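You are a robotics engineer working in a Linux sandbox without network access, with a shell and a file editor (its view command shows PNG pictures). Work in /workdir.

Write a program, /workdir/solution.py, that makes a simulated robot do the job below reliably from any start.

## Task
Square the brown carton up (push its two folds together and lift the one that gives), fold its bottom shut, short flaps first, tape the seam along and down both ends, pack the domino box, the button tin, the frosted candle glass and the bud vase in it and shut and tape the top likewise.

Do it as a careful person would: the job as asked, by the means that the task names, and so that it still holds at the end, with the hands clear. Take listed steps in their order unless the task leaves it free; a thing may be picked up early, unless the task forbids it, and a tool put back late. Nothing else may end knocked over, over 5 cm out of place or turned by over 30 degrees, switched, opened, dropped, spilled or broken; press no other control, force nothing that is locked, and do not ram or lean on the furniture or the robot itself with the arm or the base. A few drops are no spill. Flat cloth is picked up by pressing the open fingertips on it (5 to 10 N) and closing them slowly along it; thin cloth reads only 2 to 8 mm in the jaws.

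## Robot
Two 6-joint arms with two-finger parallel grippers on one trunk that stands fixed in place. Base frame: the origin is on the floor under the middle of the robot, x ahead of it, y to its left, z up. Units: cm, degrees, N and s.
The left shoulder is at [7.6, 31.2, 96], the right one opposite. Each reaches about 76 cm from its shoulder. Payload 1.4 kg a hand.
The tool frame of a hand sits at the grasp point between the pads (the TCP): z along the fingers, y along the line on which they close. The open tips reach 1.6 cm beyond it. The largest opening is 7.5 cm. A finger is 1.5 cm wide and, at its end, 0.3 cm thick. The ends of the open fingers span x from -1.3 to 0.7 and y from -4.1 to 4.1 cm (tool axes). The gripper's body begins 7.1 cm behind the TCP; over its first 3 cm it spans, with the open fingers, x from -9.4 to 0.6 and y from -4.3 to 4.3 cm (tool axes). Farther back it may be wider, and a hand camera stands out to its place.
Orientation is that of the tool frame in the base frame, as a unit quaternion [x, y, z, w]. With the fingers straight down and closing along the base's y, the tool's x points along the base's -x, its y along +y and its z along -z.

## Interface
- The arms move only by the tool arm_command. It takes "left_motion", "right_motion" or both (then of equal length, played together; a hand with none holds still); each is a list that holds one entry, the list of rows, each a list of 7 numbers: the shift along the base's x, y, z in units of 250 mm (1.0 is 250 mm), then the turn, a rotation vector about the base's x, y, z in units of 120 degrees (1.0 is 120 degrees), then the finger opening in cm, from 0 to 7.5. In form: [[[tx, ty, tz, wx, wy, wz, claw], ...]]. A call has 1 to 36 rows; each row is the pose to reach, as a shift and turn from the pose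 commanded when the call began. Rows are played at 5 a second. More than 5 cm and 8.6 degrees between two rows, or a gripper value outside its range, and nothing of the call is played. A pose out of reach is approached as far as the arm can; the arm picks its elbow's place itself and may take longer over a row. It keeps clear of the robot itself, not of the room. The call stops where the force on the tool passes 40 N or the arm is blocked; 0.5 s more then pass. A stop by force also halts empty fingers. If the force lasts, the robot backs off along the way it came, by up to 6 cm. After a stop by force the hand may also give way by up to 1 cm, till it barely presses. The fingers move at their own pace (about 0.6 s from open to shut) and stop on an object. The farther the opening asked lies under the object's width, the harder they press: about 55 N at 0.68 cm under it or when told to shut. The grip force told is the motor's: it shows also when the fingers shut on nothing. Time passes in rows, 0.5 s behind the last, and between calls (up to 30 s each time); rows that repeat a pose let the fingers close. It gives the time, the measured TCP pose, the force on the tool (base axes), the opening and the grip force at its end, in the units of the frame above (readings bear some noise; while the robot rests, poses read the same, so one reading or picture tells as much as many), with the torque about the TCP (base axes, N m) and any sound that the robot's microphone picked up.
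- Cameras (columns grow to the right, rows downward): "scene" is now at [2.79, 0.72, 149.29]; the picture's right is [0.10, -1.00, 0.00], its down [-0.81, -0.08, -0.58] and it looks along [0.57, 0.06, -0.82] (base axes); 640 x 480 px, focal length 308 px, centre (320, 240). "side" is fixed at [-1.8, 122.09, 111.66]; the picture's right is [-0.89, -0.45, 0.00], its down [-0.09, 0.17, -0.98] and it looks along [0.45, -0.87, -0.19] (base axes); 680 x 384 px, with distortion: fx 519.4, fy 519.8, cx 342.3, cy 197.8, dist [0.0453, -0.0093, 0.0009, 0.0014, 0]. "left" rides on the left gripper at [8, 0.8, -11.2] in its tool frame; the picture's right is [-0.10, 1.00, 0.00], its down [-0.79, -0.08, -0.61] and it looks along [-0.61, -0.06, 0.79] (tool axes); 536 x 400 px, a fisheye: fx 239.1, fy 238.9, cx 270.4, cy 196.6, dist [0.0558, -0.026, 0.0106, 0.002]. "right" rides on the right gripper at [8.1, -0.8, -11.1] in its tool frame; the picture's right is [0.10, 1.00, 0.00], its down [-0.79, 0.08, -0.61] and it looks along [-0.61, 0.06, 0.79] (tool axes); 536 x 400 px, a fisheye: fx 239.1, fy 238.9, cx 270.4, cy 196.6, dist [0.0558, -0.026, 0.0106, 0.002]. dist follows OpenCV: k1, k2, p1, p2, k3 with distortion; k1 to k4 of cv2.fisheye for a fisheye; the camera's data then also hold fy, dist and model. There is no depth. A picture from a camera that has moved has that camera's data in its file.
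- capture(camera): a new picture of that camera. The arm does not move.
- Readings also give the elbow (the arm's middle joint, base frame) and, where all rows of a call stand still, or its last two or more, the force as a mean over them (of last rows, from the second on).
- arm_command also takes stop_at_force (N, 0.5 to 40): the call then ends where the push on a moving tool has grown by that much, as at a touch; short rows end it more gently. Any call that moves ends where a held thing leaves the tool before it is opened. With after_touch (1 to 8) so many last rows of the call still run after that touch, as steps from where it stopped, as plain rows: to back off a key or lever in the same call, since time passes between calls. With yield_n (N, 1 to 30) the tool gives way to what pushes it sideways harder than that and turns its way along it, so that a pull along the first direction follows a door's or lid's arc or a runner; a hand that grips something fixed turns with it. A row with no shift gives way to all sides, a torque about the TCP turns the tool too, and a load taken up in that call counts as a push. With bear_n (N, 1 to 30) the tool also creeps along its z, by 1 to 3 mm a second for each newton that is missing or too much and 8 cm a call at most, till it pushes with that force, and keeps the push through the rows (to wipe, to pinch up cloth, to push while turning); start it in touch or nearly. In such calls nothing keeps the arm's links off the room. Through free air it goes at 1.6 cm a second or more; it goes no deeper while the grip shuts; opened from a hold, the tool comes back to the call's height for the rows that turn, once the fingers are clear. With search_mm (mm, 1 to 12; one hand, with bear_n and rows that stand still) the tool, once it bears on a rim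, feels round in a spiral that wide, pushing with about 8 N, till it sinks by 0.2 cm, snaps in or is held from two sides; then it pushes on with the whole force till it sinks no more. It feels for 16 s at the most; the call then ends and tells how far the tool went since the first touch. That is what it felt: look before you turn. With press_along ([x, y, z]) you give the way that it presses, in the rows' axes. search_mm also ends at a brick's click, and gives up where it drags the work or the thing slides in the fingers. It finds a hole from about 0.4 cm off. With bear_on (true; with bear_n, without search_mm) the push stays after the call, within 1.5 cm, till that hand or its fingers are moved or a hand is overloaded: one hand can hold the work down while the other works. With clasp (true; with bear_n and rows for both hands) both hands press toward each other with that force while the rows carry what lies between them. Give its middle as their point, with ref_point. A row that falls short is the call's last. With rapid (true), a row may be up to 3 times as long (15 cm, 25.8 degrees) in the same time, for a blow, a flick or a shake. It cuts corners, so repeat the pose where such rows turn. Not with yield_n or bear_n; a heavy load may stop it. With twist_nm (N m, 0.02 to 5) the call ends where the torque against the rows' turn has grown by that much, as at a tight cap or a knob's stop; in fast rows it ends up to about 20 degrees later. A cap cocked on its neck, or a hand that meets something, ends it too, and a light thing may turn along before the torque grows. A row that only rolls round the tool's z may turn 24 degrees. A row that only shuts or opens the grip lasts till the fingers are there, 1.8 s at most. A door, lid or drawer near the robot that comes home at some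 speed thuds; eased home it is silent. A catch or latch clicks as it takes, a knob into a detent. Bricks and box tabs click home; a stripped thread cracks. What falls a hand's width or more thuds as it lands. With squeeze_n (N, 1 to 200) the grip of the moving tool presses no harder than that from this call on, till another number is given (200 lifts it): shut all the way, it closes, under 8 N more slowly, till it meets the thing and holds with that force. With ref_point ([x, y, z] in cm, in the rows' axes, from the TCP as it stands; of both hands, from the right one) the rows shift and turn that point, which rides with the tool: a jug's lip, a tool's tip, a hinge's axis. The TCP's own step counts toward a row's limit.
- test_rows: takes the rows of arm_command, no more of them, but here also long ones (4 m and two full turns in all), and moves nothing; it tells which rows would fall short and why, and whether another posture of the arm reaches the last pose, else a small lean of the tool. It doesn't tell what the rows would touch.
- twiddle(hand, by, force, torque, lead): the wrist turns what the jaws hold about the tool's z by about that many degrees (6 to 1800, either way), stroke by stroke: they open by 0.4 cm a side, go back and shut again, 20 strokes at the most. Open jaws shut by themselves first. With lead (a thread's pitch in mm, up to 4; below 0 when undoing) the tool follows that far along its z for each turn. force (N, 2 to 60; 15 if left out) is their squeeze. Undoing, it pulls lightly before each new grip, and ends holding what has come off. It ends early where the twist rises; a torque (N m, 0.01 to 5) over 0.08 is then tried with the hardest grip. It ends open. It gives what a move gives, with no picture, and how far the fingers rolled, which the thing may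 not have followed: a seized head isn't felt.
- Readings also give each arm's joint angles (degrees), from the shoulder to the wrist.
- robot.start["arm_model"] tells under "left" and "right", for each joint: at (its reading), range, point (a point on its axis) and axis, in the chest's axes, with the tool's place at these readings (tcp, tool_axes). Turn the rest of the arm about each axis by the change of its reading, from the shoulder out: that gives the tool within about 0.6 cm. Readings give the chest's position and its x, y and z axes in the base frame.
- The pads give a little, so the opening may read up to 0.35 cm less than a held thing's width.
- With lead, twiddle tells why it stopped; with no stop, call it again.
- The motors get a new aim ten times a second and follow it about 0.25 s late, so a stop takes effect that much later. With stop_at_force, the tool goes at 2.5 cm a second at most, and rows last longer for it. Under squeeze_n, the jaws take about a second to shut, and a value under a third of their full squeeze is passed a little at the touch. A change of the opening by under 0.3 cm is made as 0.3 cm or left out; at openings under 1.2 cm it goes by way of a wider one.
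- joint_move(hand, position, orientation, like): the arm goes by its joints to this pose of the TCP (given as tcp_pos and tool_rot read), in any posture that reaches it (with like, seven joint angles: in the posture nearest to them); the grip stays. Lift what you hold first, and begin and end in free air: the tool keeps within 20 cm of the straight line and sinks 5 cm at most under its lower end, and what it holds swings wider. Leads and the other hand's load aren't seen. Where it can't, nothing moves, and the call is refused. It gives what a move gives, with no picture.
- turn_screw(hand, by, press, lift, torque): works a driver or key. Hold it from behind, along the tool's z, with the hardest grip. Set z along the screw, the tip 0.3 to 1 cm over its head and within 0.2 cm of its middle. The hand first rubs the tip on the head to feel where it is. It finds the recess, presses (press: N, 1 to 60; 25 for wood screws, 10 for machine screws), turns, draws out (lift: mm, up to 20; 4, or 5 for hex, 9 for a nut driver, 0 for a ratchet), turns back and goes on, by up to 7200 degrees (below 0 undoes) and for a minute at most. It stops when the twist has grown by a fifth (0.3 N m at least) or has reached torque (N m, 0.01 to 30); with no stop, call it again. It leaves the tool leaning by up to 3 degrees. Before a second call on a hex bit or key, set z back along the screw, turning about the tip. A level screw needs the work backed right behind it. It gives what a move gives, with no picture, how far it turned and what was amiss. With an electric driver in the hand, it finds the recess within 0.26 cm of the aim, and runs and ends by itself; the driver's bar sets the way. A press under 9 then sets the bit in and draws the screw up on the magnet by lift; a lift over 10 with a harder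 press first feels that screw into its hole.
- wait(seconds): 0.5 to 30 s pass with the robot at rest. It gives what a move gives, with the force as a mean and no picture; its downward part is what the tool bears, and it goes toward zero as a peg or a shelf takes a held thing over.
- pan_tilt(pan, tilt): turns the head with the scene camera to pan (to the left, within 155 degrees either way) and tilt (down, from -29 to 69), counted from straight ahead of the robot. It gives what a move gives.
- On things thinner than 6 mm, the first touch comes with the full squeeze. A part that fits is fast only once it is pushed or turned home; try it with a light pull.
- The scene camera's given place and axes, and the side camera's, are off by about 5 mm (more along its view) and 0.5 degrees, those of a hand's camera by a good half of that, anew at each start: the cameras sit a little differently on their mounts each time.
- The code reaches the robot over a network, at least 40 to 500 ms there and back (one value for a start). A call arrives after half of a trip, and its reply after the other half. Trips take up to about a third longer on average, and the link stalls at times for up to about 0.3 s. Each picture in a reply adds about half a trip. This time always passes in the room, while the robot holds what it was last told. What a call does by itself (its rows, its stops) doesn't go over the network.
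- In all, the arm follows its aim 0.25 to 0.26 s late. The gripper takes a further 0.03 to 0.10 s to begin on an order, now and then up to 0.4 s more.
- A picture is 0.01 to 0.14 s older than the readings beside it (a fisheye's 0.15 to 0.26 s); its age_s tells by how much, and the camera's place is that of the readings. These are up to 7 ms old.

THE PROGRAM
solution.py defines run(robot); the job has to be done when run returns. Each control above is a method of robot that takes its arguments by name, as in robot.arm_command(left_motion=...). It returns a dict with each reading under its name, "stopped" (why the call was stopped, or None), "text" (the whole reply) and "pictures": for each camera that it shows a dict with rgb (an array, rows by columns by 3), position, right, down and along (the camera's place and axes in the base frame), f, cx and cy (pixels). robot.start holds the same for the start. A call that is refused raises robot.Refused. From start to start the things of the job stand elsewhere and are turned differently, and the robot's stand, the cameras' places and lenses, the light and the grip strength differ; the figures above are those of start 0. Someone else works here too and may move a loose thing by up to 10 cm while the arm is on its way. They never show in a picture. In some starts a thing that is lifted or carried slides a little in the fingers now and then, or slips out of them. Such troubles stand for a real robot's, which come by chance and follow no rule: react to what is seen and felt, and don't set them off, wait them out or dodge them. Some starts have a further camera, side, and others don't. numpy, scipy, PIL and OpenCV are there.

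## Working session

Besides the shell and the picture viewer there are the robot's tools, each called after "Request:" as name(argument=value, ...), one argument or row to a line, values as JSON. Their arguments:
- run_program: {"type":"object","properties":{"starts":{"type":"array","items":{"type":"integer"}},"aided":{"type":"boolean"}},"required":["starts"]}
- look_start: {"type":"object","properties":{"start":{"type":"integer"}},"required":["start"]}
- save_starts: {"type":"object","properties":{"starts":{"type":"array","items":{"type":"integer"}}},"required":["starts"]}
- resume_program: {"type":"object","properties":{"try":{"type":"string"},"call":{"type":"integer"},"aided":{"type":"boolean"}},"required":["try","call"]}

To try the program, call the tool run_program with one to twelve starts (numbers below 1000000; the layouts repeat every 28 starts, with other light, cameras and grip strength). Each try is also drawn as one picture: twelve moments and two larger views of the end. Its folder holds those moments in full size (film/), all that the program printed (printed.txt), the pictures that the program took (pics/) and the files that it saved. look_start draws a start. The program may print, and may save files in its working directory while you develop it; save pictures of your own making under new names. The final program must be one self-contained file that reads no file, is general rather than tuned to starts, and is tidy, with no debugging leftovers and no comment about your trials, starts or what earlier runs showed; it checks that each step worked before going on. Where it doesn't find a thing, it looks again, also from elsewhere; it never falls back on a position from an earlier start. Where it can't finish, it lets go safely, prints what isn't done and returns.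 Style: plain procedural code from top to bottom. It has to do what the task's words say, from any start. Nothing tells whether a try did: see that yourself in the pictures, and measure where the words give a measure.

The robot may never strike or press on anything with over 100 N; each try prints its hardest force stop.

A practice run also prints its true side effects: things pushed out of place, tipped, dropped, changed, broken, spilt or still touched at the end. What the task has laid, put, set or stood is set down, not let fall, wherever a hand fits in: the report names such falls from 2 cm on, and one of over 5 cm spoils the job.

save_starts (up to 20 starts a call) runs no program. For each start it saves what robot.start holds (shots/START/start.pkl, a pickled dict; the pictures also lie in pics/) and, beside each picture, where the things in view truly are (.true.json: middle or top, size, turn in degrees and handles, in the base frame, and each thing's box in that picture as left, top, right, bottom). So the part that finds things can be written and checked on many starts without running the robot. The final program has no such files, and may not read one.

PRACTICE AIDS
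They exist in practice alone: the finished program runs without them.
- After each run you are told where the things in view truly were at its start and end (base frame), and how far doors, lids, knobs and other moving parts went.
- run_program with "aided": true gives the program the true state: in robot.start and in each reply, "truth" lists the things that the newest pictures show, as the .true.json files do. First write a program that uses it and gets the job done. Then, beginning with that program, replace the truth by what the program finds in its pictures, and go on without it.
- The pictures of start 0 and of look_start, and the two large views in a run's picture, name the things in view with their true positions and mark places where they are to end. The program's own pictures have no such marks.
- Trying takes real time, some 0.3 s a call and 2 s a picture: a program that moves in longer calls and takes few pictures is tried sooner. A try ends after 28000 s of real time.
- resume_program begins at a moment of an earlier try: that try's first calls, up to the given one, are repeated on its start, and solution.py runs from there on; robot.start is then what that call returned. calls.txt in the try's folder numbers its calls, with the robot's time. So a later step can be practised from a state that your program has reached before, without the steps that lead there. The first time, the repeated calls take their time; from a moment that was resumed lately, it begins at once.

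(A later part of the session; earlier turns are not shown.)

```bash
cd /workdir && cat src/10_kin.py src/32_vision.py
```

```text
"""Makes up a flat carton, tapes its bottom, packs four things in it, and shuts and tapes its top.

Lengths are in cm, angles in degrees, forces in N. A pose is (place, axes) or (place, axes, opening).
"""
import itertools

import cv2
import numpy as np
from scipy import ndimage, optimize
from scipy.spatial.transform import Rotation

X, Y, Z = np.eye(3)
TABLE = 74.0
SIDE = {'left': 1.0, 'right': -1.0}
OTHER = {'left': 'right', 'right': 'left'}
DOWN = np.diag([-1.0, 1.0, -1.0])


class Trouble(Exception):
    """A step did not work."""


# ---------------------------------------------------------------- geometry

def vec(*numbers):
    return np.array(numbers, float)


def unit(v):
    return np.asarray(v, float) / np.linalg.norm(v)


def capped(v, length):
    return v * min(1.0, length / max(np.linalg.norm(v), 1e-6))


def sin(angle):
    return np.sin(np.radians(angle))


def cos(angle):
    return np.cos(np.radians(angle))


def bearing(v):
    return np.degrees(np.arctan2(v[1], v[0]))


def wrap(angle, period=360):
    return (angle + period / 2) % period - period / 2


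def turned(v):
    return cv2.Rodrigues(np.radians(v))[0]


def rot(axis, angle):
    return turned(unit(axis) * angle)


def rotvec(R):
    return Rotation.from_matrix(R).as_rotvec(degrees=True)


def frame(z, x):
    """Tool axes with the fingers along z and the camera side as near to x as may be."""
    z = unit(z)
    x = unit(x - z * np.dot(x, z))
    return np.column_stack([x, np.cross(z, x), z])


def leaning(toward, lean):
    """Tool axes with the fingers down, but pointing toward this side by lean; the camera is on the other side."""
    return frame(toward * sin(lean) - Z * cos(lean), -toward)


# ---------------------------------------------------------------- the arms

LOW = vec(-148, -88, 2, -88, 2, -118)
HIGH = vec(173, 118, 175, 88, 178, 118)
STIFFNESS = vec(80, 80, 80, 10, 10, 10)


def joints_for(hand, p, R):
    """The six joint angles of a pose, and the degrees left to the nearest joint's end (below 0: out of reach)."""
    s = SIDE[hand]
    w = p - 16.63 * R[:, 2] - 4.4 * R[:, 0] - vec(6, 30 * s, 96)
    pan = bearing(w)
    A = rot(Z, -pan) @ R
    pitch = bearing((A[2, 2], A[0, 2])) % 360
    lean = np.degrees(np.arcsin(np.clip(A[1, 2], -1, 1)))
    out, up = np.hypot(w[0], w[1]) - 2 - 7.4 * sin(pitch), w[2] - 7.4 * cos(pitch)
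    stretch = (out ** 2 + up ** 2 - 26.4 ** 2 - 25.224 ** 2) / (2 * 26.4 * 25.224)
    bend = np.degrees(np.arccos(np.clip(stretch, -1, 1)))
    shoulder = bearing((up, out)) - bearing((26.4 + 25.224 * cos(bend), 25.224 * sin(bend)))
    elbow = bend + 13.76
    roll = bearing(((rot(Y, pitch) @ rot(X, -lean)).T @ A)[:, 0])
    q = vec(-s * pan, shoulder, elbow, pitch - shoulder - elbow, 90 + s * lean, -s * roll)
    return q, min((q - LOW).min(), (HIGH - q).min(), bend - 10 if stretch < 1 else -10 - 100 * (stretch - 1))


def chain(hand, q):
    """The tool's place and axes at these joint angles, with a point on each joint's axis and that axis."""
    s = SIDE[hand]
    p, R = vec(6, 30 * s, 96), np.eye(3)
    links = (((0, 0, 0), -s * Z, 0), ((2, 0, 0), Y, 0), ((0, 0, 26.4), Y, 90), ((24.5, 0, 6), Y, 90),
             ((0, 0, -7.4), s * X, 90), ((0, 0, 0), s * Z, 0))
    points, axes = [], []
    for (shift, axis, zero), angle in zip(links, q):
        p = p + R @ shift
        points.append(p)
        axes.append(R @ axis)
        R = R @ turned(axis * (angle - zero))
    return p + R @ vec(-4.4, 0, -16.63), R @ DOWN, np.array(points), np.array(axes)


def room(hand, p, R):
    return joints_for(hand, p, R)[1]


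def reachable(hand, p, R, margin=3.0):
    """The tool's axes, turned as little as is needed for the arm to reach p."""
    for _ in range(30):
        if room(hand, p, R) >= margin:
            break
        R = max((rot(axis, d) @ R for axis in (X, Y, Z) for d in (-1.5, 1.5)), key=lambda Q: room(hand, p, Q))
    return R


def bending(hand, q, push, at):
    """How far the soft joints give when a point of the tool pushes with this force."""
    p, R, points, axes = chain(hand, q)
    return np.degrees(np.cross(axes, (p + R @ at - points) / 100) @ push / STIFFNESS)


def loaded(hand, p, R, push, at=(0, 0, 1.3)):
    """The pose to ask for so that the arm rests at p, R while a point of the tool pushes with this force."""
    q = joints_for(hand, p, R)[0]
    return chain(hand, q + bending(hand, q, push, at))[:2]


def tips_at(hand, tip, R, opening, push=(0, 0, 0)):
    """The pose that puts the point between the fingertips at tip, pushing with this force."""
    R = reachable(hand, tip - 1.5 * R[:, 2], R, 5)
    return (*loaded(hand, tip - 1.5 * R[:, 2], R, push), opening)


def hand_balls(hand, p, R, opening):
    """Balls (x, y, z, radius) that fill the fingers, the hand, its camera and the wrist."""
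    balls = []
    for z, back, half in ((1.3, -0.7, 0.2), (0.2, -1.8, 0.35), (-1.2, -3.0, 0.55), (-2.8, -4.4, 0.75),
                          (-4.4, -6.0, 0.95), (-6.0, -8.3, 1.15)):
        for x in np.linspace(0.6 - half, back, int(2 - back / 1.3)):
            balls += [(x, s * (opening / 2 + half), z, half) for s in (1, -1)]
    balls += [(x, y, -8.0, 0.95) for x in np.linspace(-8.6, -0.2, 6) for y in np.linspace(-3.5, 3.5, 5)]
    balls += [(-4.4, 0, z, 3.0) for z in (-11, -13, -15, -17.5)] + [(-8.2, 0, -9.6, 1.5)]
    balls += [(x, 0.6 * SIDE[hand], -11.8, 0.6) for x in (0, 1.5, 3, 4.5, 6)] + [(8.4, 0.8 * SIDE[hand], -11.8, 1.9)]
    balls = np.array(balls)
    balls[:, :3] = p + balls[:, :3] @ R.T
    return balls


def arm_balls(hand, p, R):
    """Balls that fill the wrist motor and the two long links."""
    _, _, points, axes = chain(hand, joints_for(hand, p, R)[0])
    balls = [(*(points[4] + SIDE[hand] * d * axes[4]), 4.0) for d in (0.0, 4.0, 8.0)]
    for a, b in ((3, 2), (2, 1)):
        balls += [(*(points[a] + f * (points[b] - points[a])), 4.5) for f in np.linspace(0, 1, 7)]
    return np.array(balls)


def gap_to_block(balls, middle, axes, half):
    """The least distance from the balls to a block (below 0 inside it)."""
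    d = np.abs((balls[:, :3] - middle) @ axes) - half
    return (np.linalg.norm(np.maximum(d, 0), axis=1) + np.minimum(d.max(1), 0) - balls[:, 3]).min()


def gap_to_trunk(balls):
    return (np.maximum(balls[:, 0] - 16.5, balls[:, 2] - 91.5) - balls[:, 3]).min()


# ---------------------------------------------------------------- seeing

# Redness and blueness against the table's green, the least and the most brightness, and the spread of the hue.
COLOURS = {
    'card': (0.415, -0.12, -2.0, 1.2, 0.05), 'red': (1.1, 0.0, -1.5, 1.0, 0.15), 'blue': (-0.1, 0.55, -1.5, 0.8, 0.2),
    'orange': (0.65, -0.52, -1.2, 0.8, 0.13), 'grey': (0.19, 0.17, -0.45, 1.0, 0.04), 'beige': (0.21, 0.07, -0.2, 0.7, 0.04),
    'white': (0.24, 0.12, 0.55, 2.0, 0.08),
}
GREEN = {}      # the table's colour in each camera
OFFSET = np.zeros(3)    # what is to be added to places seen by the scene camera to get the arms' places


def project(pic, points):
    """The pixels at which a picture shows these points."""
    x, y, z = np.moveaxis((points - pic['position']) @ pic['axes'], -1, 0)
    if pic.get('model') == 'fisheye':
        r = np.hypot(x, y) + 1e-9
        a = np.minimum(np.arctan2(r, z), 1.6)
        scale = a * np.polyval([*pic['dist'][3::-1], 1], a * a) / r
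    else:
        scale = 1 / np.maximum(z, 1e-3)
    return np.stack([pic['cx'] + pic['f'] * x * scale, pic['cy'] + pic['f'] * y * scale], -1)


def read_picture(camera, pic):
    """Adds to a picture each pixel's redness, blueness and brightness against the table's."""
    logs = np.log(cv2.GaussianBlur(pic['rgb'].astype(np.float32), (0, 0), 0.7) + 4)
    red, green, blue = np.moveaxis(logs, -1, 0)
    table = (red - green < -0.08) & (np.abs(blue - green + 0.15) < 0.2) & (green > 3.5)
    if table.sum() > 4000 or camera not in GREEN:
        GREEN[camera] = np.median(logs[table], axis=0) if table.any() else np.log(vec(76, 92, 79))
    red, green, blue = np.moveaxis(logs - GREEN[camera].astype(np.float32), -1, 0)
    return dict(pic, tints=np.dstack([red - green, blue - green, (red + green + blue) / 3, np.ones_like(red)]),
                cx=pic['cx'] - 0.5, cy=pic['cy'] - 0.5,
                axes=np.column_stack([pic['right'], pic['down'], pic['along']]),
                position=vec(*pic['position']) + OFFSET * (camera == 'scene'))


def picture(camera):
    return read_picture(camera, call('capture', camera=camera)['pictures'][camera])


def likeness(tints, colour):
    """For each pixel: 1 where it has the colour, -1 where it shows the table, 0 where it shows something else."""
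    u, v, dim, bright, spread = COLOURS[colour]
    redness, blueness, light, free = np.moveaxis(tints, -1, 0)
    part = (redness * u + blueness * v) / (u * u + v * v)
    astray = np.hypot(redness - np.clip(part, -0.3, 1.35) * u, blueness - np.clip(part, -0.3, 1.35) * v)
    fits = np.clip(2 - astray / np.maximum(spread * part, 0.06), 0, 1) * np.where(part < 0.5, light < 0.4, (light > dim) & (light < bright))
    return np.clip(4 * part - 2, -1, 1) * fits * free


def from_above(pic, image, level, step=1.0):
    """The image laid on a level over the table, with the place of each of its cells."""
    places = np.stack([*np.mgrid[14:100:step, -78:64:step], np.full(np.mgrid[14:100:step, -78:64:step][0].shape, level)], -1)
    pixels = project(pic, places).astype(np.float32)
    return cv2.remap(image.astype(np.float32), pixels[..., 0], pixels[..., 1], cv2.INTER_LINEAR), places


def zoomed(pic, points, margin, size):
    """The part of a picture that shows these points and a margin around them, enlarged to a given size."""
    pixels = project(pic, np.vstack([points + margin * way for way in (X, -X, Y, -Y)]))
    low, high = np.maximum(pixels.min(0), -50), np.minimum(pixels.max(0), 700)
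    scale = size / max((high - low).max(), 10)
    shape = np.maximum((high - low) * scale, 4).astype(int)
    tints = cv2.warpAffine(pic['tints'], np.column_stack([np.eye(2), -low]) * scale, tuple(shape.tolist()))
    return dict(pic, tints=tints, f=pic['f'] * scale, cx=(pic['cx'] - low[0]) * scale, cy=(pic['cy'] - low[1]) * scale)


def paint(pic, parts):
    """An image that holds in each pixel the number of the last of these convex parts that covers it."""
    labels = np.zeros(pic['tints'].shape[:2], np.uint8)
    for number, points in enumerate(parts, 1):
        hull = cv2.convexHull(np.clip(project(pic, points) * 16, -1e6, 1e6).astype(np.int32))
        cv2.fillConvexPoly(labels, hull, number, shift=4)
    return labels


def climb(worth, start, steps, rounds=4):
    """Changes numbers by ever smaller steps for as long as their worth grows."""
    best, value = np.array(start, float), worth(start)
    for level in range(rounds):
        for _ in range(8):
            before = value
            for change in np.diag(steps)[np.nonzero(steps)] / 2 ** level:
                for trial in (best + change, best - change):
                    new = worth(trial)
                    if new > value:
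                        best, value = trial, new
                        break
            if value == before:
                break
    return best, value


def brick(size, middle):
    return np.array(list(itertools.product((-0.5, 0.5), repeat=3))) * size + middle


def rounded(*rings, middle=(0, 0)):
    """Points on level rings (radius, height)."""
    return np.array([(middle[0] + r * cos(a), middle[1] + r * sin(a), z) for r, z in rings for a in range(0, 360, 20)])


def shape_of(name):
    """The coloured convex parts of a thing, as it stands on the table."""
    length, width, height = SIZE[name]
    if name == 'tape gun':
        return [('red', brick((12.6, 2.0, 3.6), (-9.0, -1.75, 2.9))), ('orange', rounded((5.3, 0.6), (5.3, 5.4), middle=(3.5, 0.8))),
                ('red', rounded((3.4, 5.6), middle=(3.5, 0.8)))]
    if name == 'bud vase':
        return [('orange', rounded((1.7, 0), (2.4, 1.5), (2.4, 3.0), (1.3, 5.0))), ('orange', rounded((1.2, 5.0), (1.4, 7.1)))]
    if name == 'frosted candle glass':
        return [('grey', rounded((2.2, 0.6), (2.75, 6.6)))]
    if name == 'leaflet':
        return [('white', brick((0, width, height), (0, 0, height / 2)) @ rot(Y, 30).T)]
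    if 'shaker' in name:
        return [('beige', np.vstack([rounded((1.6, 0.3), (2.2, height - 0.4), middle=(end * (length / 2 - 1.7), 0)) for end in (1, -1)]))]
    return [('red' if name == 'domino box' else 'blue', brick(SIZE[name], (0, 0, height / 2)))]


def placed(shape, x, y, turn):
    return [points @ rot(Z, turn).T + vec(x, y, TABLE) for _, points in shape]


def parts_of(name):
    return placed(shape_of(name), *WORLD[name][0][:2], WORLD[name][1]) if name in WORLD else []


def spill(like, inside):
    """How much of a colour shows just outside an outline."""
    rim = ndimage.binary_dilation(inside, iterations=8) & ~ndimage.binary_dilation(inside, iterations=3)
    return np.maximum(like, 0)[rim].sum() / max(rim.sum(), 1)


def fit_thing(pic, name, place, reach=4.0):
    """Fits a thing's outline near a place. Gives how well it shows there (1 at best), and its place."""
    shape = shape_of(name)
    start = vec(*place[0][:2], place[1])
    view = zoomed(pic, np.vstack(placed(shape, *start)), reach, 150)
    maps = [likeness(view['tints'], colour) for colour, _ in shape]

    def worth(numbers):
        labels = paint(view, placed(shape, *numbers))
        return sum(like[labels == number].sum() for number, like in enumerate(maps, 1))
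    steps = vec(1.6, 1.6, 0 if is_round(name) else 12)
    best, value = climb(worth, start, steps, 5)
    inside = paint(view, placed(shape, *best)) > 0
    area = max(view['tints'][inside, 3].sum(), 0.6 * inside.sum(), 200)
    return value / area - spill(np.max(maps, axis=0), inside), (best[:2], best[2])


def find_thing(pic, name):
    """Tries the likeliest spots on the table for a thing. Gives how well it shows at the best one, and its place."""
    colour, points = shape_of(name)[name == 'tape gun']
    middle = points.mean(0)
    like, places = from_above(pic, likeness(pic['tints'], colour), TABLE + middle[2])
    blur = min(SIZE[name][1] / 3, 8)
    blobs = ndimage.gaussian_filter(np.maximum(like, 0), blur) - ndimage.gaussian_filter(np.maximum(like, 0), 2 * blur)
    peaks = (blobs == ndimage.maximum_filter(blobs, 5)) & (inside_table(np.moveaxis(places, -1, 0)) > -1)
    turns = [0] if is_round(name) or name == 'leaflet' else range(0, 360 if name == 'tape gun' else 180, 45)
    found = [fit_thing(pic, name, WORLD[name])] if name in WORLD else []
    if not found or found[0][0] < 0.65:
        for spot in places[peaks][np.argsort(-blobs[peaks])[:3]]:
            found += [fit_thing(pic, name, (spot - rot(Z, turn) @ middle, turn), reach=6) for turn in turns]
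    return max(found, key=lambda one: one[0], default=(0, None))


def claim(pic, parts):
    """Marks the pixels of something that has been found, so that they count for nothing else."""
    pic['tints'][ndimage.binary_dilation(paint(pic, parts) > 0), 3] = 0


def find_edges(pic):
    green, places = from_above(pic, np.hypot(pic['tints'][..., 0], pic['tints'][..., 1]) < 0.1, TABLE, 0.5)
    top = places[ndimage.binary_opening(green > 0.5, iterations=2)]
    if len(top) < 4000:
        raise Trouble('the table is not to be seen')
    EDGES.update(near=np.percentile(top[:, 0], 0.3), right=np.percentile(top[:, 1], 0.2), left=np.percentile(top[:, 1], 99.8))


def carton_panels(numbers):
    """The corners of the carton's walls and flaps, and its middle, for x, y, turn, shear and four flap angles."""
    x, y, turn, shear, *flaps = numbers
    across, along = 7.67 * vec(cos(shear), sin(shear), 0), 11.17 * Y
    panels = []
    for middle, half, height, angle in zip((across, -across, along, -along), (along, along, across, across), (5.1, 5.1, 4.7, 4.7), flaps):
        out = unit(np.cross(half, Z))
        out *= np.sign(out @ middle)
        middle, narrow = middle + 0.17 * out, half - 0.2 * unit(half)
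        low, high = middle - height * Z, middle + height * Z
        rim = high + 7.5 * (cos(angle) * Z - sin(angle) * out)
        foot = low - 7.5 * (out if CARTON['shut'] else Z)
        panels += [(low - half, low + half, high + half, high - half), (high - narrow, high + narrow, rim + narrow, rim - narrow),
                   (low - narrow, low + narrow, foot + narrow, foot - narrow)]
    panels = np.array(panels) @ (rot(Z, turn) @ CARTON['stance']).T
    mid = vec(x, y, TABLE - panels[..., 2].min())
    return panels + mid, mid


def carton_numbers():
    return vec(*CARTON['mid'][:2], CARTON['turn'], CARTON['shear'], *CARTON['flaps'])


def fit_carton(pic, start):
    """Fits the carton's outline and the edges between its panels.

    Gives how much of the picture that explains, how well it shows (1 at best), and its numbers."""
    view = zoomed(pic, carton_panels(start)[0].reshape(-1, 3), 6, 260)
    card, tape = likeness(view['tints'], 'card'), likeness(view['tints'], 'orange')
    like = np.where(tape > 0, np.maximum(tape, card), card)
    behind = paint(view, parts_of('leaflet')) > 0
    like[behind] -= np.maximum(likeness(view['tints'], 'white'), 0)[behind] + 0.2 * (like[behind] <= 0)
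    weight, light = np.maximum(card, 0), np.clip(view['tints'][..., 2], -0.3, 0.7)
    layers = [(like - 6 * weight * light ** 2).ravel(), weight.ravel(), (weight * light).ravel()]

    def labels(numbers):
        panels = carton_panels(numbers)[0]
        middles = panels.mean(1)
        return paint(view, panels[np.argsort(middles[:, 2] - np.linalg.norm(middles - pic['position'], axis=1))])

    def worth(numbers):
        each = labels(numbers).ravel()
        gain, area, total = (np.bincount(each, layer, 13)[1:] for layer in layers)
        unlikely = 5 * np.abs((numbers - start)[3:]).sum() + 50 * np.maximum(numbers[4:] - 98, 0).sum()
        return gain.sum() + 6 * (total ** 2 / (area + 1e-3)).sum() - unlikely
    locked = abs(CARTON['shear']) > 80 or CARTON['shut'] or max(CARTON['flaps'][2:]) > 70
    best = climb(worth, start, vec(2, 2, 6, 0, 0, 0, 0, 0), 2)[0]
    best, value = climb(worth, best, vec(1, 1, 3, 0 if locked else 6, *[12 * CARTON['stance'][2, 2]] * 4), 5)
    inside = labels(best) > 0
    shows = like[inside].sum() / max(np.abs(like[inside]).sum(), 0.7 * inside.sum(), 200) - 2 * spill(like * ~behind, inside)
    return value * (pic['f'] / view['f']) ** 2, shows, best


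def keep_carton(numbers):
    panels, mid = carton_panels(numbers)
    CARTON.update(mid=mid, turn=numbers[2], shear=numbers[3], flaps=list(numbers[4:]))
    corners = (panels.reshape(-1, 3) - mid) @ rot(Z, numbers[2])
    WORLD['carton'] = (mid + rot(Z, numbers[2]) @ (corners.max(0) + corners.min(0)) / 2, numbers[2])
    SIZE['carton'] = tuple(np.ptp(corners, axis=0))
    return mid, rot(Z, numbers[2])


def expect(**changes):
    """Notes what the next step is to make of the carton."""
    GUESSES.append(dict(GUESSES[-1] if GUESSES else CARTON, **changes))


def see_carton():
    """Looks whether the carton is as it was or as expected, if need be farther around. Gives its middle and its axes."""
    pic, guesses, fits = picture('scene'), GUESSES + [dict(CARTON)], []
    for off in sorted(itertools.product((0, -7, 7), (0, -7, 7), (0, -25, 25)), key=np.count_nonzero):
        for guess in guesses:
            CARTON.update(guess)
            fits.append((*fit_carton(pic, carton_numbers() + vec(*off, 0, 0, 0, 0, 0)), guess))
        _, shows, numbers, guess = max(fits, key=lambda fit: fit[0])
        if shows > 0.85:
            break
    if shows < 0.65:
        CARTON.update(guesses[-1])
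        raise Trouble('the carton is not to be made out')
    CARTON.update(guess)
    GUESSES.clear()
    return keep_carton(numbers)


def find_flat(pic):
    """Finds the flat carton. Its bottom flaps are those that leave the short wall on the left in the upper layer."""
    like, places = from_above(pic, likeness(pic['tints'], 'card'), TABLE + 0.7, 0.5)
    patches = ndimage.label(ndimage.binary_opening(like > 0.3, iterations=3) & (inside_table(np.moveaxis(places, -1, 0)) > -2)
                            & (places[..., 0] < EDGES['near'] + 60))[0]
    if not patches.any():
        return False
    middle, size, turn = cv2.minAreaRect(places[patches == np.bincount(patches.ravel())[1:].argmax() + 1][:, :2].astype(np.float32))
    CARTON.update(stance=LYING, shut=False, shear=-FLAT, flaps=[0, 0, 0, 0])
    _, shows, best = fit_carton(pic, vec(*middle, wrap(turn + 90 * (size[0] > size[1]), 180), -FLAT, 0, 0, 0, 0))
    mid, A = keep_carton(best)
    spots = mid + 0.3 * Z + np.arange(-11, 11.1, 0.5)[:, None, None] * A[:, 0] + np.arange(-6, 6.01, 0.1)[:, None] * A[:, 1]
    pixels = project(pic, spots).astype(np.float32)
    light = cv2.remap(pic['tints'][..., 2], pixels[..., 0], pixels[..., 1], cv2.INTER_LINEAR).mean(0)
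    groove = (light[:-14] + light[14:]) / 2 - light[7:-7]
    if groove[:40].max() > groove[-40:].max():
        keep_carton(best + vec(0, 0, wrap(best[2] + 180) - best[2], 0, 0, 0, 0, 0))
    print('flat', shows, groove[:40].max() * 100, groove[-40:].max() * 100)
    if shows < 0.7:
        CARTON.clear()
    return bool(CARTON)


def look():
    """Finds all that stands on the table. Gives the names of the things that show well."""
    pic, shown = picture('scene'), []
    if not PLACES or not EDGES:
        find_edges(pic)
    for name in ('leaflet', 'carton', 'tape gun', 'tall shaker', 'short shaker', 'bud vase', 'button tin', 'domino box', 'frosted candle glass'):
        if name == 'carton':
            if CARTON or find_flat(pic):
                claim(pic, carton_panels(carton_numbers())[0])
                shown.append(name)
        elif name not in PACKED:
            shows, place = find_thing(pic, name)
            if shows > (0.33 if name in ('leaflet', 'domino box') else 0.45):
                WORLD[name] = (place[0], 0 if is_round(name) else place[1])
                claim(pic, parts_of(name))
                shown.append(name)
    return shown


def look_for(*names):
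    """Looks till these things show well, also with the head turned and the hands drawn farther back."""
    for pan, out in ((0, 0), (15, 7), (-15, 7)):
        if out:
            move(**{hand: (vec(30 - out, 42 * SIDE[hand], 108), leaning(X, 10), AIM[hand][2]) for hand in SIDE})
            call('pan_tilt', pan=pan, tilt=55)
        missing = set(names) - set(look())
        if out:
            call('pan_tilt', pan=0, tilt=55)
        if not missing:
            return
    raise Trouble('not found: ' + ', '.join(missing))


def finger_astray(pic, hand):
    """How far the scene camera sees the tip of a hand's nearer finger from where the arm's readings put it."""
    p, R = pose(hand)
    side, half = -np.sign(R[0, 1]), opening(hand) / 2
    edge = ((0.6, 0.8, 0.3), (-0.8, 0.8, 0.3), (-2.3, -0.8, 0.75), (-7.0, -5.6, 2.0), (0.6, -5.6, 2.0))
    finger = p + np.array([(x, side * (half + y), z) for x, z, thick in edge for y in (0, thick)]) @ R.T
    window = p + R @ vec(0, side * half, 0.8) + rounded((2.4, 0))
    view = zoomed(pic, window, 3, 200)
    redness, blueness, light, _ = np.moveaxis(view['tints'], -1, 0)
    dim = np.min([(-0.17 - light) * 6, (blueness + 0.06) * 25, (redness - 0.07) * 25], axis=0)
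    grey = np.clip(np.maximum((blueness - 0.08) * 15, dim), -1, 1)

    def worth(off):
        near, inside = (paint(view, [part + vec(*off, 0)]) > 0 for part in (window, finger))
        return (grey[near & inside].sum() - np.maximum(grey, 0)[near & ~inside].sum()) / max((near & inside).sum(), 50)
    return max((climb(worth, start, vec(0.5, 0.5)) for start in itertools.product((-1.2, 0, 1.2), (-1, 0, 1))), key=lambda found: found[1])


def calibrate():
    """Shows the scene camera both hands' fingertips, to learn how far off it sees things."""
    middle = vec(*PLACES['folding'], TABLE + 13)
    ways = {hand: tips_at(hand, middle + 8 * SIDE[hand] * Y, leaning(-SIDE[hand] * Y, 42), 5) for hand in SIDE}
    move(**{hand: swing(hand, (ways[hand][0] + 9 * Z, *ways[hand][1:])) + [ways[hand]] for hand in SIDE})
    pic = picture('scene')
    found = [off for off, shows in (finger_astray(pic, hand) for hand in SIDE) if shows > 0.5]
    print('calibrate', *[finger_astray(pic, hand) for hand in SIDE])
    OFFSET[:2] -= np.sum(found, axis=0) / (len(found) + 0.3)
    move(**{hand: shifted(hand, 9 * Z) for hand in SIDE})
    rest('left', 'right')
```

```bash
cd /workdir && cat build.py dev/main.py; ls dev; time ./py dryjob.py 3 11 19 2>&1 | tail -40
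```

```text
"""build.py main.py [run call]...: solution.py = src + hooks + dev overrides + main; build.py final: src alone."""
import sys, glob, pickle, base64, os, zlib
src = ''.join(open(f).read() for f in sorted(glob.glob('/workdir/src/*.py')))
if sys.argv[1] != 'final':
    res = []
    for run, n in zip(sys.argv[2::2], sys.argv[3::2]):
        d = '/workdir/runs/' + run
        d = d if os.path.isdir(d) else sorted(glob.glob(d + '*'))[0]
        f = open(d + '/rec.pkl', 'rb'); hit = None
        while True:
            try: e = pickle.load(f)
            except EOFError: break
            if e['n'] == int(n): hit = e
        assert hit, 'no such call'
        key = list(hit['r']['left_tcp_pos']) + list(hit['r']['right_tcp_pos']) + [hit['r']['time']]
        res.append((key, base64.b64encode(zlib.compress(pickle.dumps({k: hit[k] for k in ('n', 'aim', 'truth', 'state') if k in hit}))).decode()))
    src += open('/workdir/dev/hooks.py').read() + '\nRESUME = %r\n' % res + ''.join(open(f).read() for f in os.environ.get('EXTRA', '').split()) + open(sys.argv[1]).read()
open('/workdir/solution.py', 'w').write(src)
compile(src, 'solution.py', 'exec')


run = guarded(run)
cam.py
coll.py
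e1.py
e10.py
e11.py
e12.py
e13.py
e14.py
e15.py
e16.py
e2.py
e3.py
e4.py
e5.py
e6.py
e7.py
e8.py
e9.py
ends.py
ff.py
gun0.py
hooks.py
hooks_old.py
kin.py
main.py
map1.py
map2.py
map3.py
mot.py
q1.py
q2.py
sq.py
st1.py
st2.py
st3.py
st4.py
x1.py
3 (0, 0) ok 5s se:domi se:bud  se:fros drag | 
11 (10, 0) ok 5s se:bud  drag se:domi se:butt | 
19 (15, -10) ok 4s drag se:butt | dev/put_in@1477 -21.0
real	0m27.727s
user	0m26.620s
sys	0m0.167s
```

```bash
cd /workdir && cat dryjob.py; cat dev/hooks.py; sed -n 1477p solution.py
```

```text
exec(open('/workdir/dry.py').read())
import time
OUT=[]; EDG={}
def dev_begin(r): pass
def call(*a,**k): pass
def look(): pass
def look_for(*a): EDGES.update(EDG)
def calibrate(): pass
def seen_aside(*a): return 0*Z
def grip(hand,w,f=30):
    AIM[hand]=(*AIM[hand][:2],w); return max(w,0.3)
def opening(hand): return AIM[hand][2] or (HANDLING[CUR[0]][0] if CUR[0] else 0.3)
def tape_missing(*a): return 0
def withdraw(): OUT.append('WITHDRAW')
def print(*a):
    if a and isinstance(a[0],str) and a[0].startswith(('Trouble','Not')): OUT.append(' '.join(map(str,a))[:60])
import pickle; LEAF=pickle.load(open('/workdir/leaf.pkl','rb'))
def see_carton():
    CARTON.update(GUESSES[-1] if GUESSES else {}); GUESSES.clear(); st=CARTON['stance']
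    z=TABLE+(0.4 if abs(CARTON['shear'])>80 else 7.6 if st is LYING else 11.35 if st is ON_END else 5.2 if CARTON['shut'] else 12.6)
    CARTON['mid']=vec(*CARTON['mid'][:2],z)
    WORLD['carton']=(CARTON['mid'],CARTON['turn']); SIZE['carton']=(25.2,37.4,1.0) if abs(CARTON['shear'])>80 else (15.7,22.7,17.8)
    return CARTON['mid'],rot(Z,CARTON['turn'])
def picture(c): return None
def fit_carton(pic,start): return 1,1,start
def roller_astray(*a): return 0*Z
def tips(h): return AIM[h][0]
CUR=[None]
def wrapf(n):
    f=globals()[n]
    def g(*a,**k):
        OUT.append(n[:2]+':'+CUR[0][:4] if n=='set_down' else 'draw:'+a[0][:4] if n=='draw_nearer' else 'drag')
        return f(*a,**k)
    globals()[n]=g
for n in ('set_down','draw_nearer','drag'): wrapf(n)
_take=take
def take(hand,name,p,R):
    CUR[0]=name; return _take(hand,name,p,R)
_move=move
def move(*a,**k):
    n=len(TRACK); r=_move(*a,**k)
    fs=inspect.stack(0)
    for i in range(n,len(TRACK)):
        t=list(TRACK[i]); t[0]=[f.function for f in fs[1:6]]; t[5]=[fs[1].lineno]; t.append(CUR[0]); TRACK[i]=t
    return r
def audit():
    o={}
    def put(k,v,t):
        k=(k,[f for f in t[0] if f not in('go','squeeze','grip','rise','pinch')][0])
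        if v<o.get(k,(99,))[0]: o[k]=(v,t[5][0])
    for t in TRACK[::1]:
        tag,A,dev,W,held,line,cur=t
        B={h:allballs(h,A[h]) for h in SIDE}
        gunwork=any(f in tag for f in('move_gun','seal')) or held
        if held and 'tape' in tag: B['right']=np.vstack([B['right'],gun_balls(*A['right'][:2])])
        b=np.vstack(list(B.values())); low=b[b[:,2]-b[:,3]<96]
        if dev>17 and 'put_in' not in tag or dev>20: put('dev',-dev,t)
        if min(room(h,*A[h][:2]) for h in SIDE)<1: put('room',min(room(h,*A[h][:2]) for h in SIDE),t)
        if len(low):
          for n,(m,yw) in W.items():
            if n==cur and any(f in tag for f in('take','set_down','put_in','rise','lower','let_go')) or 'draw_nearer' in tag and n in('button tin','domino box'): continue
            if n=='carton' and (not any(f in tag for f in('pack','seal')) or 'put_in' in tag or 'tape' in tag): continue
            if n=='tape gun':
                if not gunwork: put(n,bgap(low,gun_lying((m,yw))),t)
            elif n=='leaflet': put(n,gap_to_block(low,*block_of(n)),t)
            else: put(n,gap_to_block(low,vec(*m[:2],TABLE+SIZE[n][2]/2),rot(Z,yw),vec(*SIZE[n])/2),t)
        if np.linalg.norm(A['left'][0]-A['right'][0])<45: put('arms',bgap(B['left'],B['right'])+1.2,t)
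        put('wall',(b[:,1]-b[:,3]).min()-EDGES['right']+3.3,t)
        put('trunk',min(gap_to_trunk(hand_balls(h,*A[h])) for h in SIDE)+1.9,t)
    return ['%s/%s@%d %.1f'%(k[0][:9],k[1],l,v) for k,(v,l) in o.items() if v<1.5]
def setup(s):
    T=truth(s); c,yaw=flat_of(s)
    sh=T.get('tall shaker',{}).get('centre') or list(vec(*T['short shaker']['centre'])+(4,-14,0))
    d,e=round((sh[0]-31.5)/5)*5,round((sh[1]-26)/5)*5
    table(d,e); EDG.update(EDGES); reset(); OUT.clear()
    WORLD['leaflet']=LEAF[s]; PACKED.clear(); PLACES.clear(); TRIED.clear()
    for n in THINGS: WORLD[n]=(vec(*T[n]['centre']),0 if is_round(n) else T[n]['yaw'])
    A=rot(Z,yaw+90)
    CARTON.clear(); CARTON.update(mid=c-7.5*A[:,1],turn=yaw+90,shear=-FLAT,stance=LYING,shut=False,flaps=[0,0,0,0]); see_carton()
    return d,e
if __name__=='__main__':
  for s in map(int,sys.argv[1:]):
    de=setup(s); t=time.time()
    try: run(None); r='ok'
    except Trouble as x: r=str(x)
    _print(s,de,r,'%.0fs'%(time.time()-t),*[o for o in OUT if o!='se:tape'],'|',', '.join(audit()),flush=True)


# ================================================================ development hooks (not in the final program)
import json, pickle, traceback
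np.set_printoptions(suppress=True, linewidth=250, precision=1)
DEV = {'n': 0, 'truth': {}, 'fresh': {}}
_log = open('log.txt', 'w')
_print = print


def print(*a):
    _log.write(' '.join(('%.1f' % x) if isinstance(x, (float, np.floating)) else str(x) for x in a) + '\n')
    _log.flush()


def _note(r):
    if r.get('truth') is not None:
        DEV['fresh'] = {t['name']: t for t in r['truth']}
        DEV['truth'].update(DEV['fresh'])


_STATE = ('AIM', 'SENT', 'HEADING', 'LAG', 'WORLD', 'LOAD', 'EDGES', 'CARTON', 'PLACES', 'PACKED', 'GREEN', 'OFFSET', 'SIZE', 'TRIED', 'TAKEN', 'GUESSES', 'STEP')
STEP = {'done': 0, 'at': 0}
_call = call


def _keep():
    with open('rec.pkl', 'ab') as f:
        pickle.dump({'n': DEV['n'], 'aim': AIM, 'r': {k: v for k, v in LINK['reply'].items() if k != 'pictures'}, 'truth': DEV['truth'], 'fresh': list(DEV['fresh']),
                     'state': {k: globals()[k] for k in _STATE if k in globals()}}, f)


def call(name, **kw):
    r = _call(name, **kw)
    DEV['n'] += 1
    _note(r)
    if name == 'arm_command':
        s = '#%d t=%.0f' % (DEV['n'], r['time'])
        for h in SIDE:
            if h + '_motion' in kw:
                p, R = pose(h)
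                s += ' | %s %s e%s r%s F%s g%.2f' % (h[0].upper(), p, p - AIM[h][0], rotvec(R @ AIM[h][1].T).round(0), felt(h).round(0), opening(h))
        extra = [l[:150] for l in r['text'].split('\n') if not l.startswith(('left_', 'right_', 'time', 'chest', 'head', 'left joints', 'right joints', 'stop'))]
        print(s, (r['stopped'] or '')[:90], extra or '')
    else:
        print('#%d %s %s' % (DEV['n'], name, kw.get('camera', '')))
        _keep()
    return r


_move = move


def move(*a, **kw):
    try:
        return _move(*a, **kw)
    finally:
        _keep()


def mark(tag):
    print('MARK', tag, DEV['n'], 't=%.0f' % LINK['reply']['time'])
    _keep()


def angles(tag=''):
    T = DEV['fresh']
    if not T:
        return
    f = lambda n: '%.0f' % T['brown carton ' + n]['now'] if 'brown carton ' + n in T else '-'
    w = [('%.1f' % (T[n]['now'] if 'back' not in n else 180 - T[n]['now'])) for n in T if 'wall' in n][:1]
    b = true_box() if 'brown carton' in T and 'brown carton back wall' in T else None
    if not w:
        return
    print('   ', tag, 'wall', *w, 'bot', *[f(s + ' bottom flap') for s in ('front', 'back', 'left', 'right')], *(['top'] + [f(s + ' top flap') for s in ('front', 'back', 'left', 'right')] if CARTON.get('shut') else []),
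          *([b[0], b[1]] if b else []))


def true_box(near=0):
    T = DEV['truth']
    if 'brown carton back wall' not in T or 'brown carton' not in T:
        return None
    a, b = vec(*T['brown carton']['centre']), vec(*T['brown carton back wall']['centre'])
    return (a + b) / 2, near + wrap(bearing(b - a) - near, 180)


def tell(*names):
    for n, t in sorted(DEV['truth'].items()):
        if any(k in n + '$' for k in names):
            print('   ', n, *[('%s=%s' % (k[0], t[k])) for k in ('centre', 'yaw', 'tilt', 'now') if k in t])


def snap(camera):
    return call('capture', camera=camera)['pictures'][camera]


def dev_begin(robot):
    begin(robot)
    _note(robot.start)
    if RESUME:
        import base64, zlib
        key = vec(*robot.start['left_tcp_pos'], *robot.start['right_tcp_pos'], robot.start['time'])
        e = pickle.loads(zlib.decompress(base64.b64decode(min(RESUME, key=lambda r: np.linalg.norm(key - r[0]))[1])))
        DEV['n'] = e['n']
        DEV['truth'] = {**e['truth'], **DEV['truth']}
        if 'state' in e:
            for k, v in e['state'].items():
                if k in ('PACKED', 'OFFSET', 'GUESSES'):
                    globals()[k][:] = v
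                elif k in globals():
                    globals()[k].update(v)
        STEP['at'] = 0
        for c in [CARTON] + GUESSES:
            if c:
                c['stance'] = next(s for s in (LYING, STANDING, ON_END) if np.allclose(s, c['stance']))
        for h in SIDE:
            LOAD[h] = LOAD[h] if LOAD[h][0] else EMPTY


def wall(n):
    return vec(*DEV['truth']['brown carton' + n]['centre'])


def body():
    T = DEV['truth']
    if not all('brown carton' + n in T for n in ('', ' back wall', ' left wall', ' right wall')):
        return
    m = (wall('') + wall(' back wall')) / 2
    y = unit(wall(' back wall') - wall(''))
    fresh = [n for n in ('left', 'right') if 'brown carton %s wall' % n in DEV['fresh']]
    x = unit(m - wall(' left wall')) if 'right' not in fresh else unit(wall(' right wall') - m)
    print('    body', m, 'long', x.round(2).tolist(), 'across', y.round(2).tolist())


def roll_log(step, at, trim, words):
    print('ROLL', np.round(step, 1), '->', at, 'trim', trim, [words] if words else '')


_look = look


def look():
    shown = _look()
    T, out = DEV['fresh'], []
    for n in list(THINGS) + ['tall shaker', 'short shaker', 'tape gun']:
        t = T.get(n) or T.get('red ' + n)
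        if n not in PACKED:
            e = '?' if not t or n not in WORLD else '%s%s' % ((WORLD[n][0][:2] - vec(*t['centre'][:2])).round(1).tolist(), '' if is_round(n) else ' %.0f' % wrap(WORLD[n][1] - t['yaw'], 360 if 'gun' in n else 180))
            out.append('%s%s %s' % (n.split()[0 if 'shaker' in n else -1], '' if n in shown else ' UNSEEN', e))
    print('    look', '; '.join(out))
    return shown


_see_carton = see_carton
_fit_carton = fit_carton


def fit_carton(*a, **k):
    r = _fit_carton(*a, **k)
    DEV.setdefault('fits', []).append(r)
    return r


def see_carton():
    DEV['fits'] = []
    try:
        return _see_carton()
    finally:
        b = carton_error()
        print('    see', *['%.0f/%.2f' % f[:2] for f in DEV['fits'][:3]], '(%d)' % len(DEV['fits']), vec(*CARTON['mid']), 'turn', CARTON['turn'], 'shear', CARTON['shear'], 'flaps', np.round(CARTON['flaps']).tolist(),
              *(['ERR', *b] if b else []))
        if b:
            angles()


def carton_error():
    P = np.array([t['centre'] for n, t in DEV['fresh'].items() if 'carton' in n and 'inside' not in n])
    if len(P) < 3:
        return None
    M = carton_panels(carton_numbers())[0].mean(1)
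    Q = M[np.linalg.norm(P[:, None] - M, axis=2).argmin(1)]
    p, q = (P - P.mean(0))[:, :2], (Q - Q.mean(0))[:, :2]
    return (Q - P).mean(0), np.degrees(np.arctan2((p[:, 0] * q[:, 1] - p[:, 1] * q[:, 0]).sum(), (p * q).sum())), 'max', np.linalg.norm(Q - P, axis=1).max()


_insist = insist


def insist(tries, step, *a):
    STEP['at'] += 1
    if STEP['at'] <= STEP['done']:
        return True
    if STEP['at'] > DEV.get('last', 99):
        raise SystemError('stop')
    def logged(*a):
        mark('%d %s %s' % (STEP['at'], step.__name__, a[0] if a and isinstance(a[0], str) else ''))
        try:
            return step(*a)
        except Trouble as t:
            _print('%s t=%.0f: %s' % (step.__name__, LINK['reply']['time'], str(t)[:70]))
            print('IN', ' '.join('%s:%d' % (f.name, f.lineno) for f in traceback.extract_tb(t.__traceback__)[1:-2]))
            raise
    ok = _insist(tries, logged, *a)
    if ok:
        STEP['done'] = STEP['at']
    else:
        _print('GAVE UP', step.__name__)
    return ok


def guarded(job):
    def run(robot):
        try:
            job(robot)
        except Exception:
            print(traceback.format_exc())
            _print(traceback.format_exc().split('\n')[-2][-150:])
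        finally:
            print('END', DEV['n'], 't=%.0f' % LINK['reply']['time'])
    return run
    move(**{hand: [(vec(*entry[:2], TABLE + 13 + thing['height']), R, 0), (entry + 6 * Z, R, 0), (p + 4 * Z, R, 0)]}, speed=8)
```

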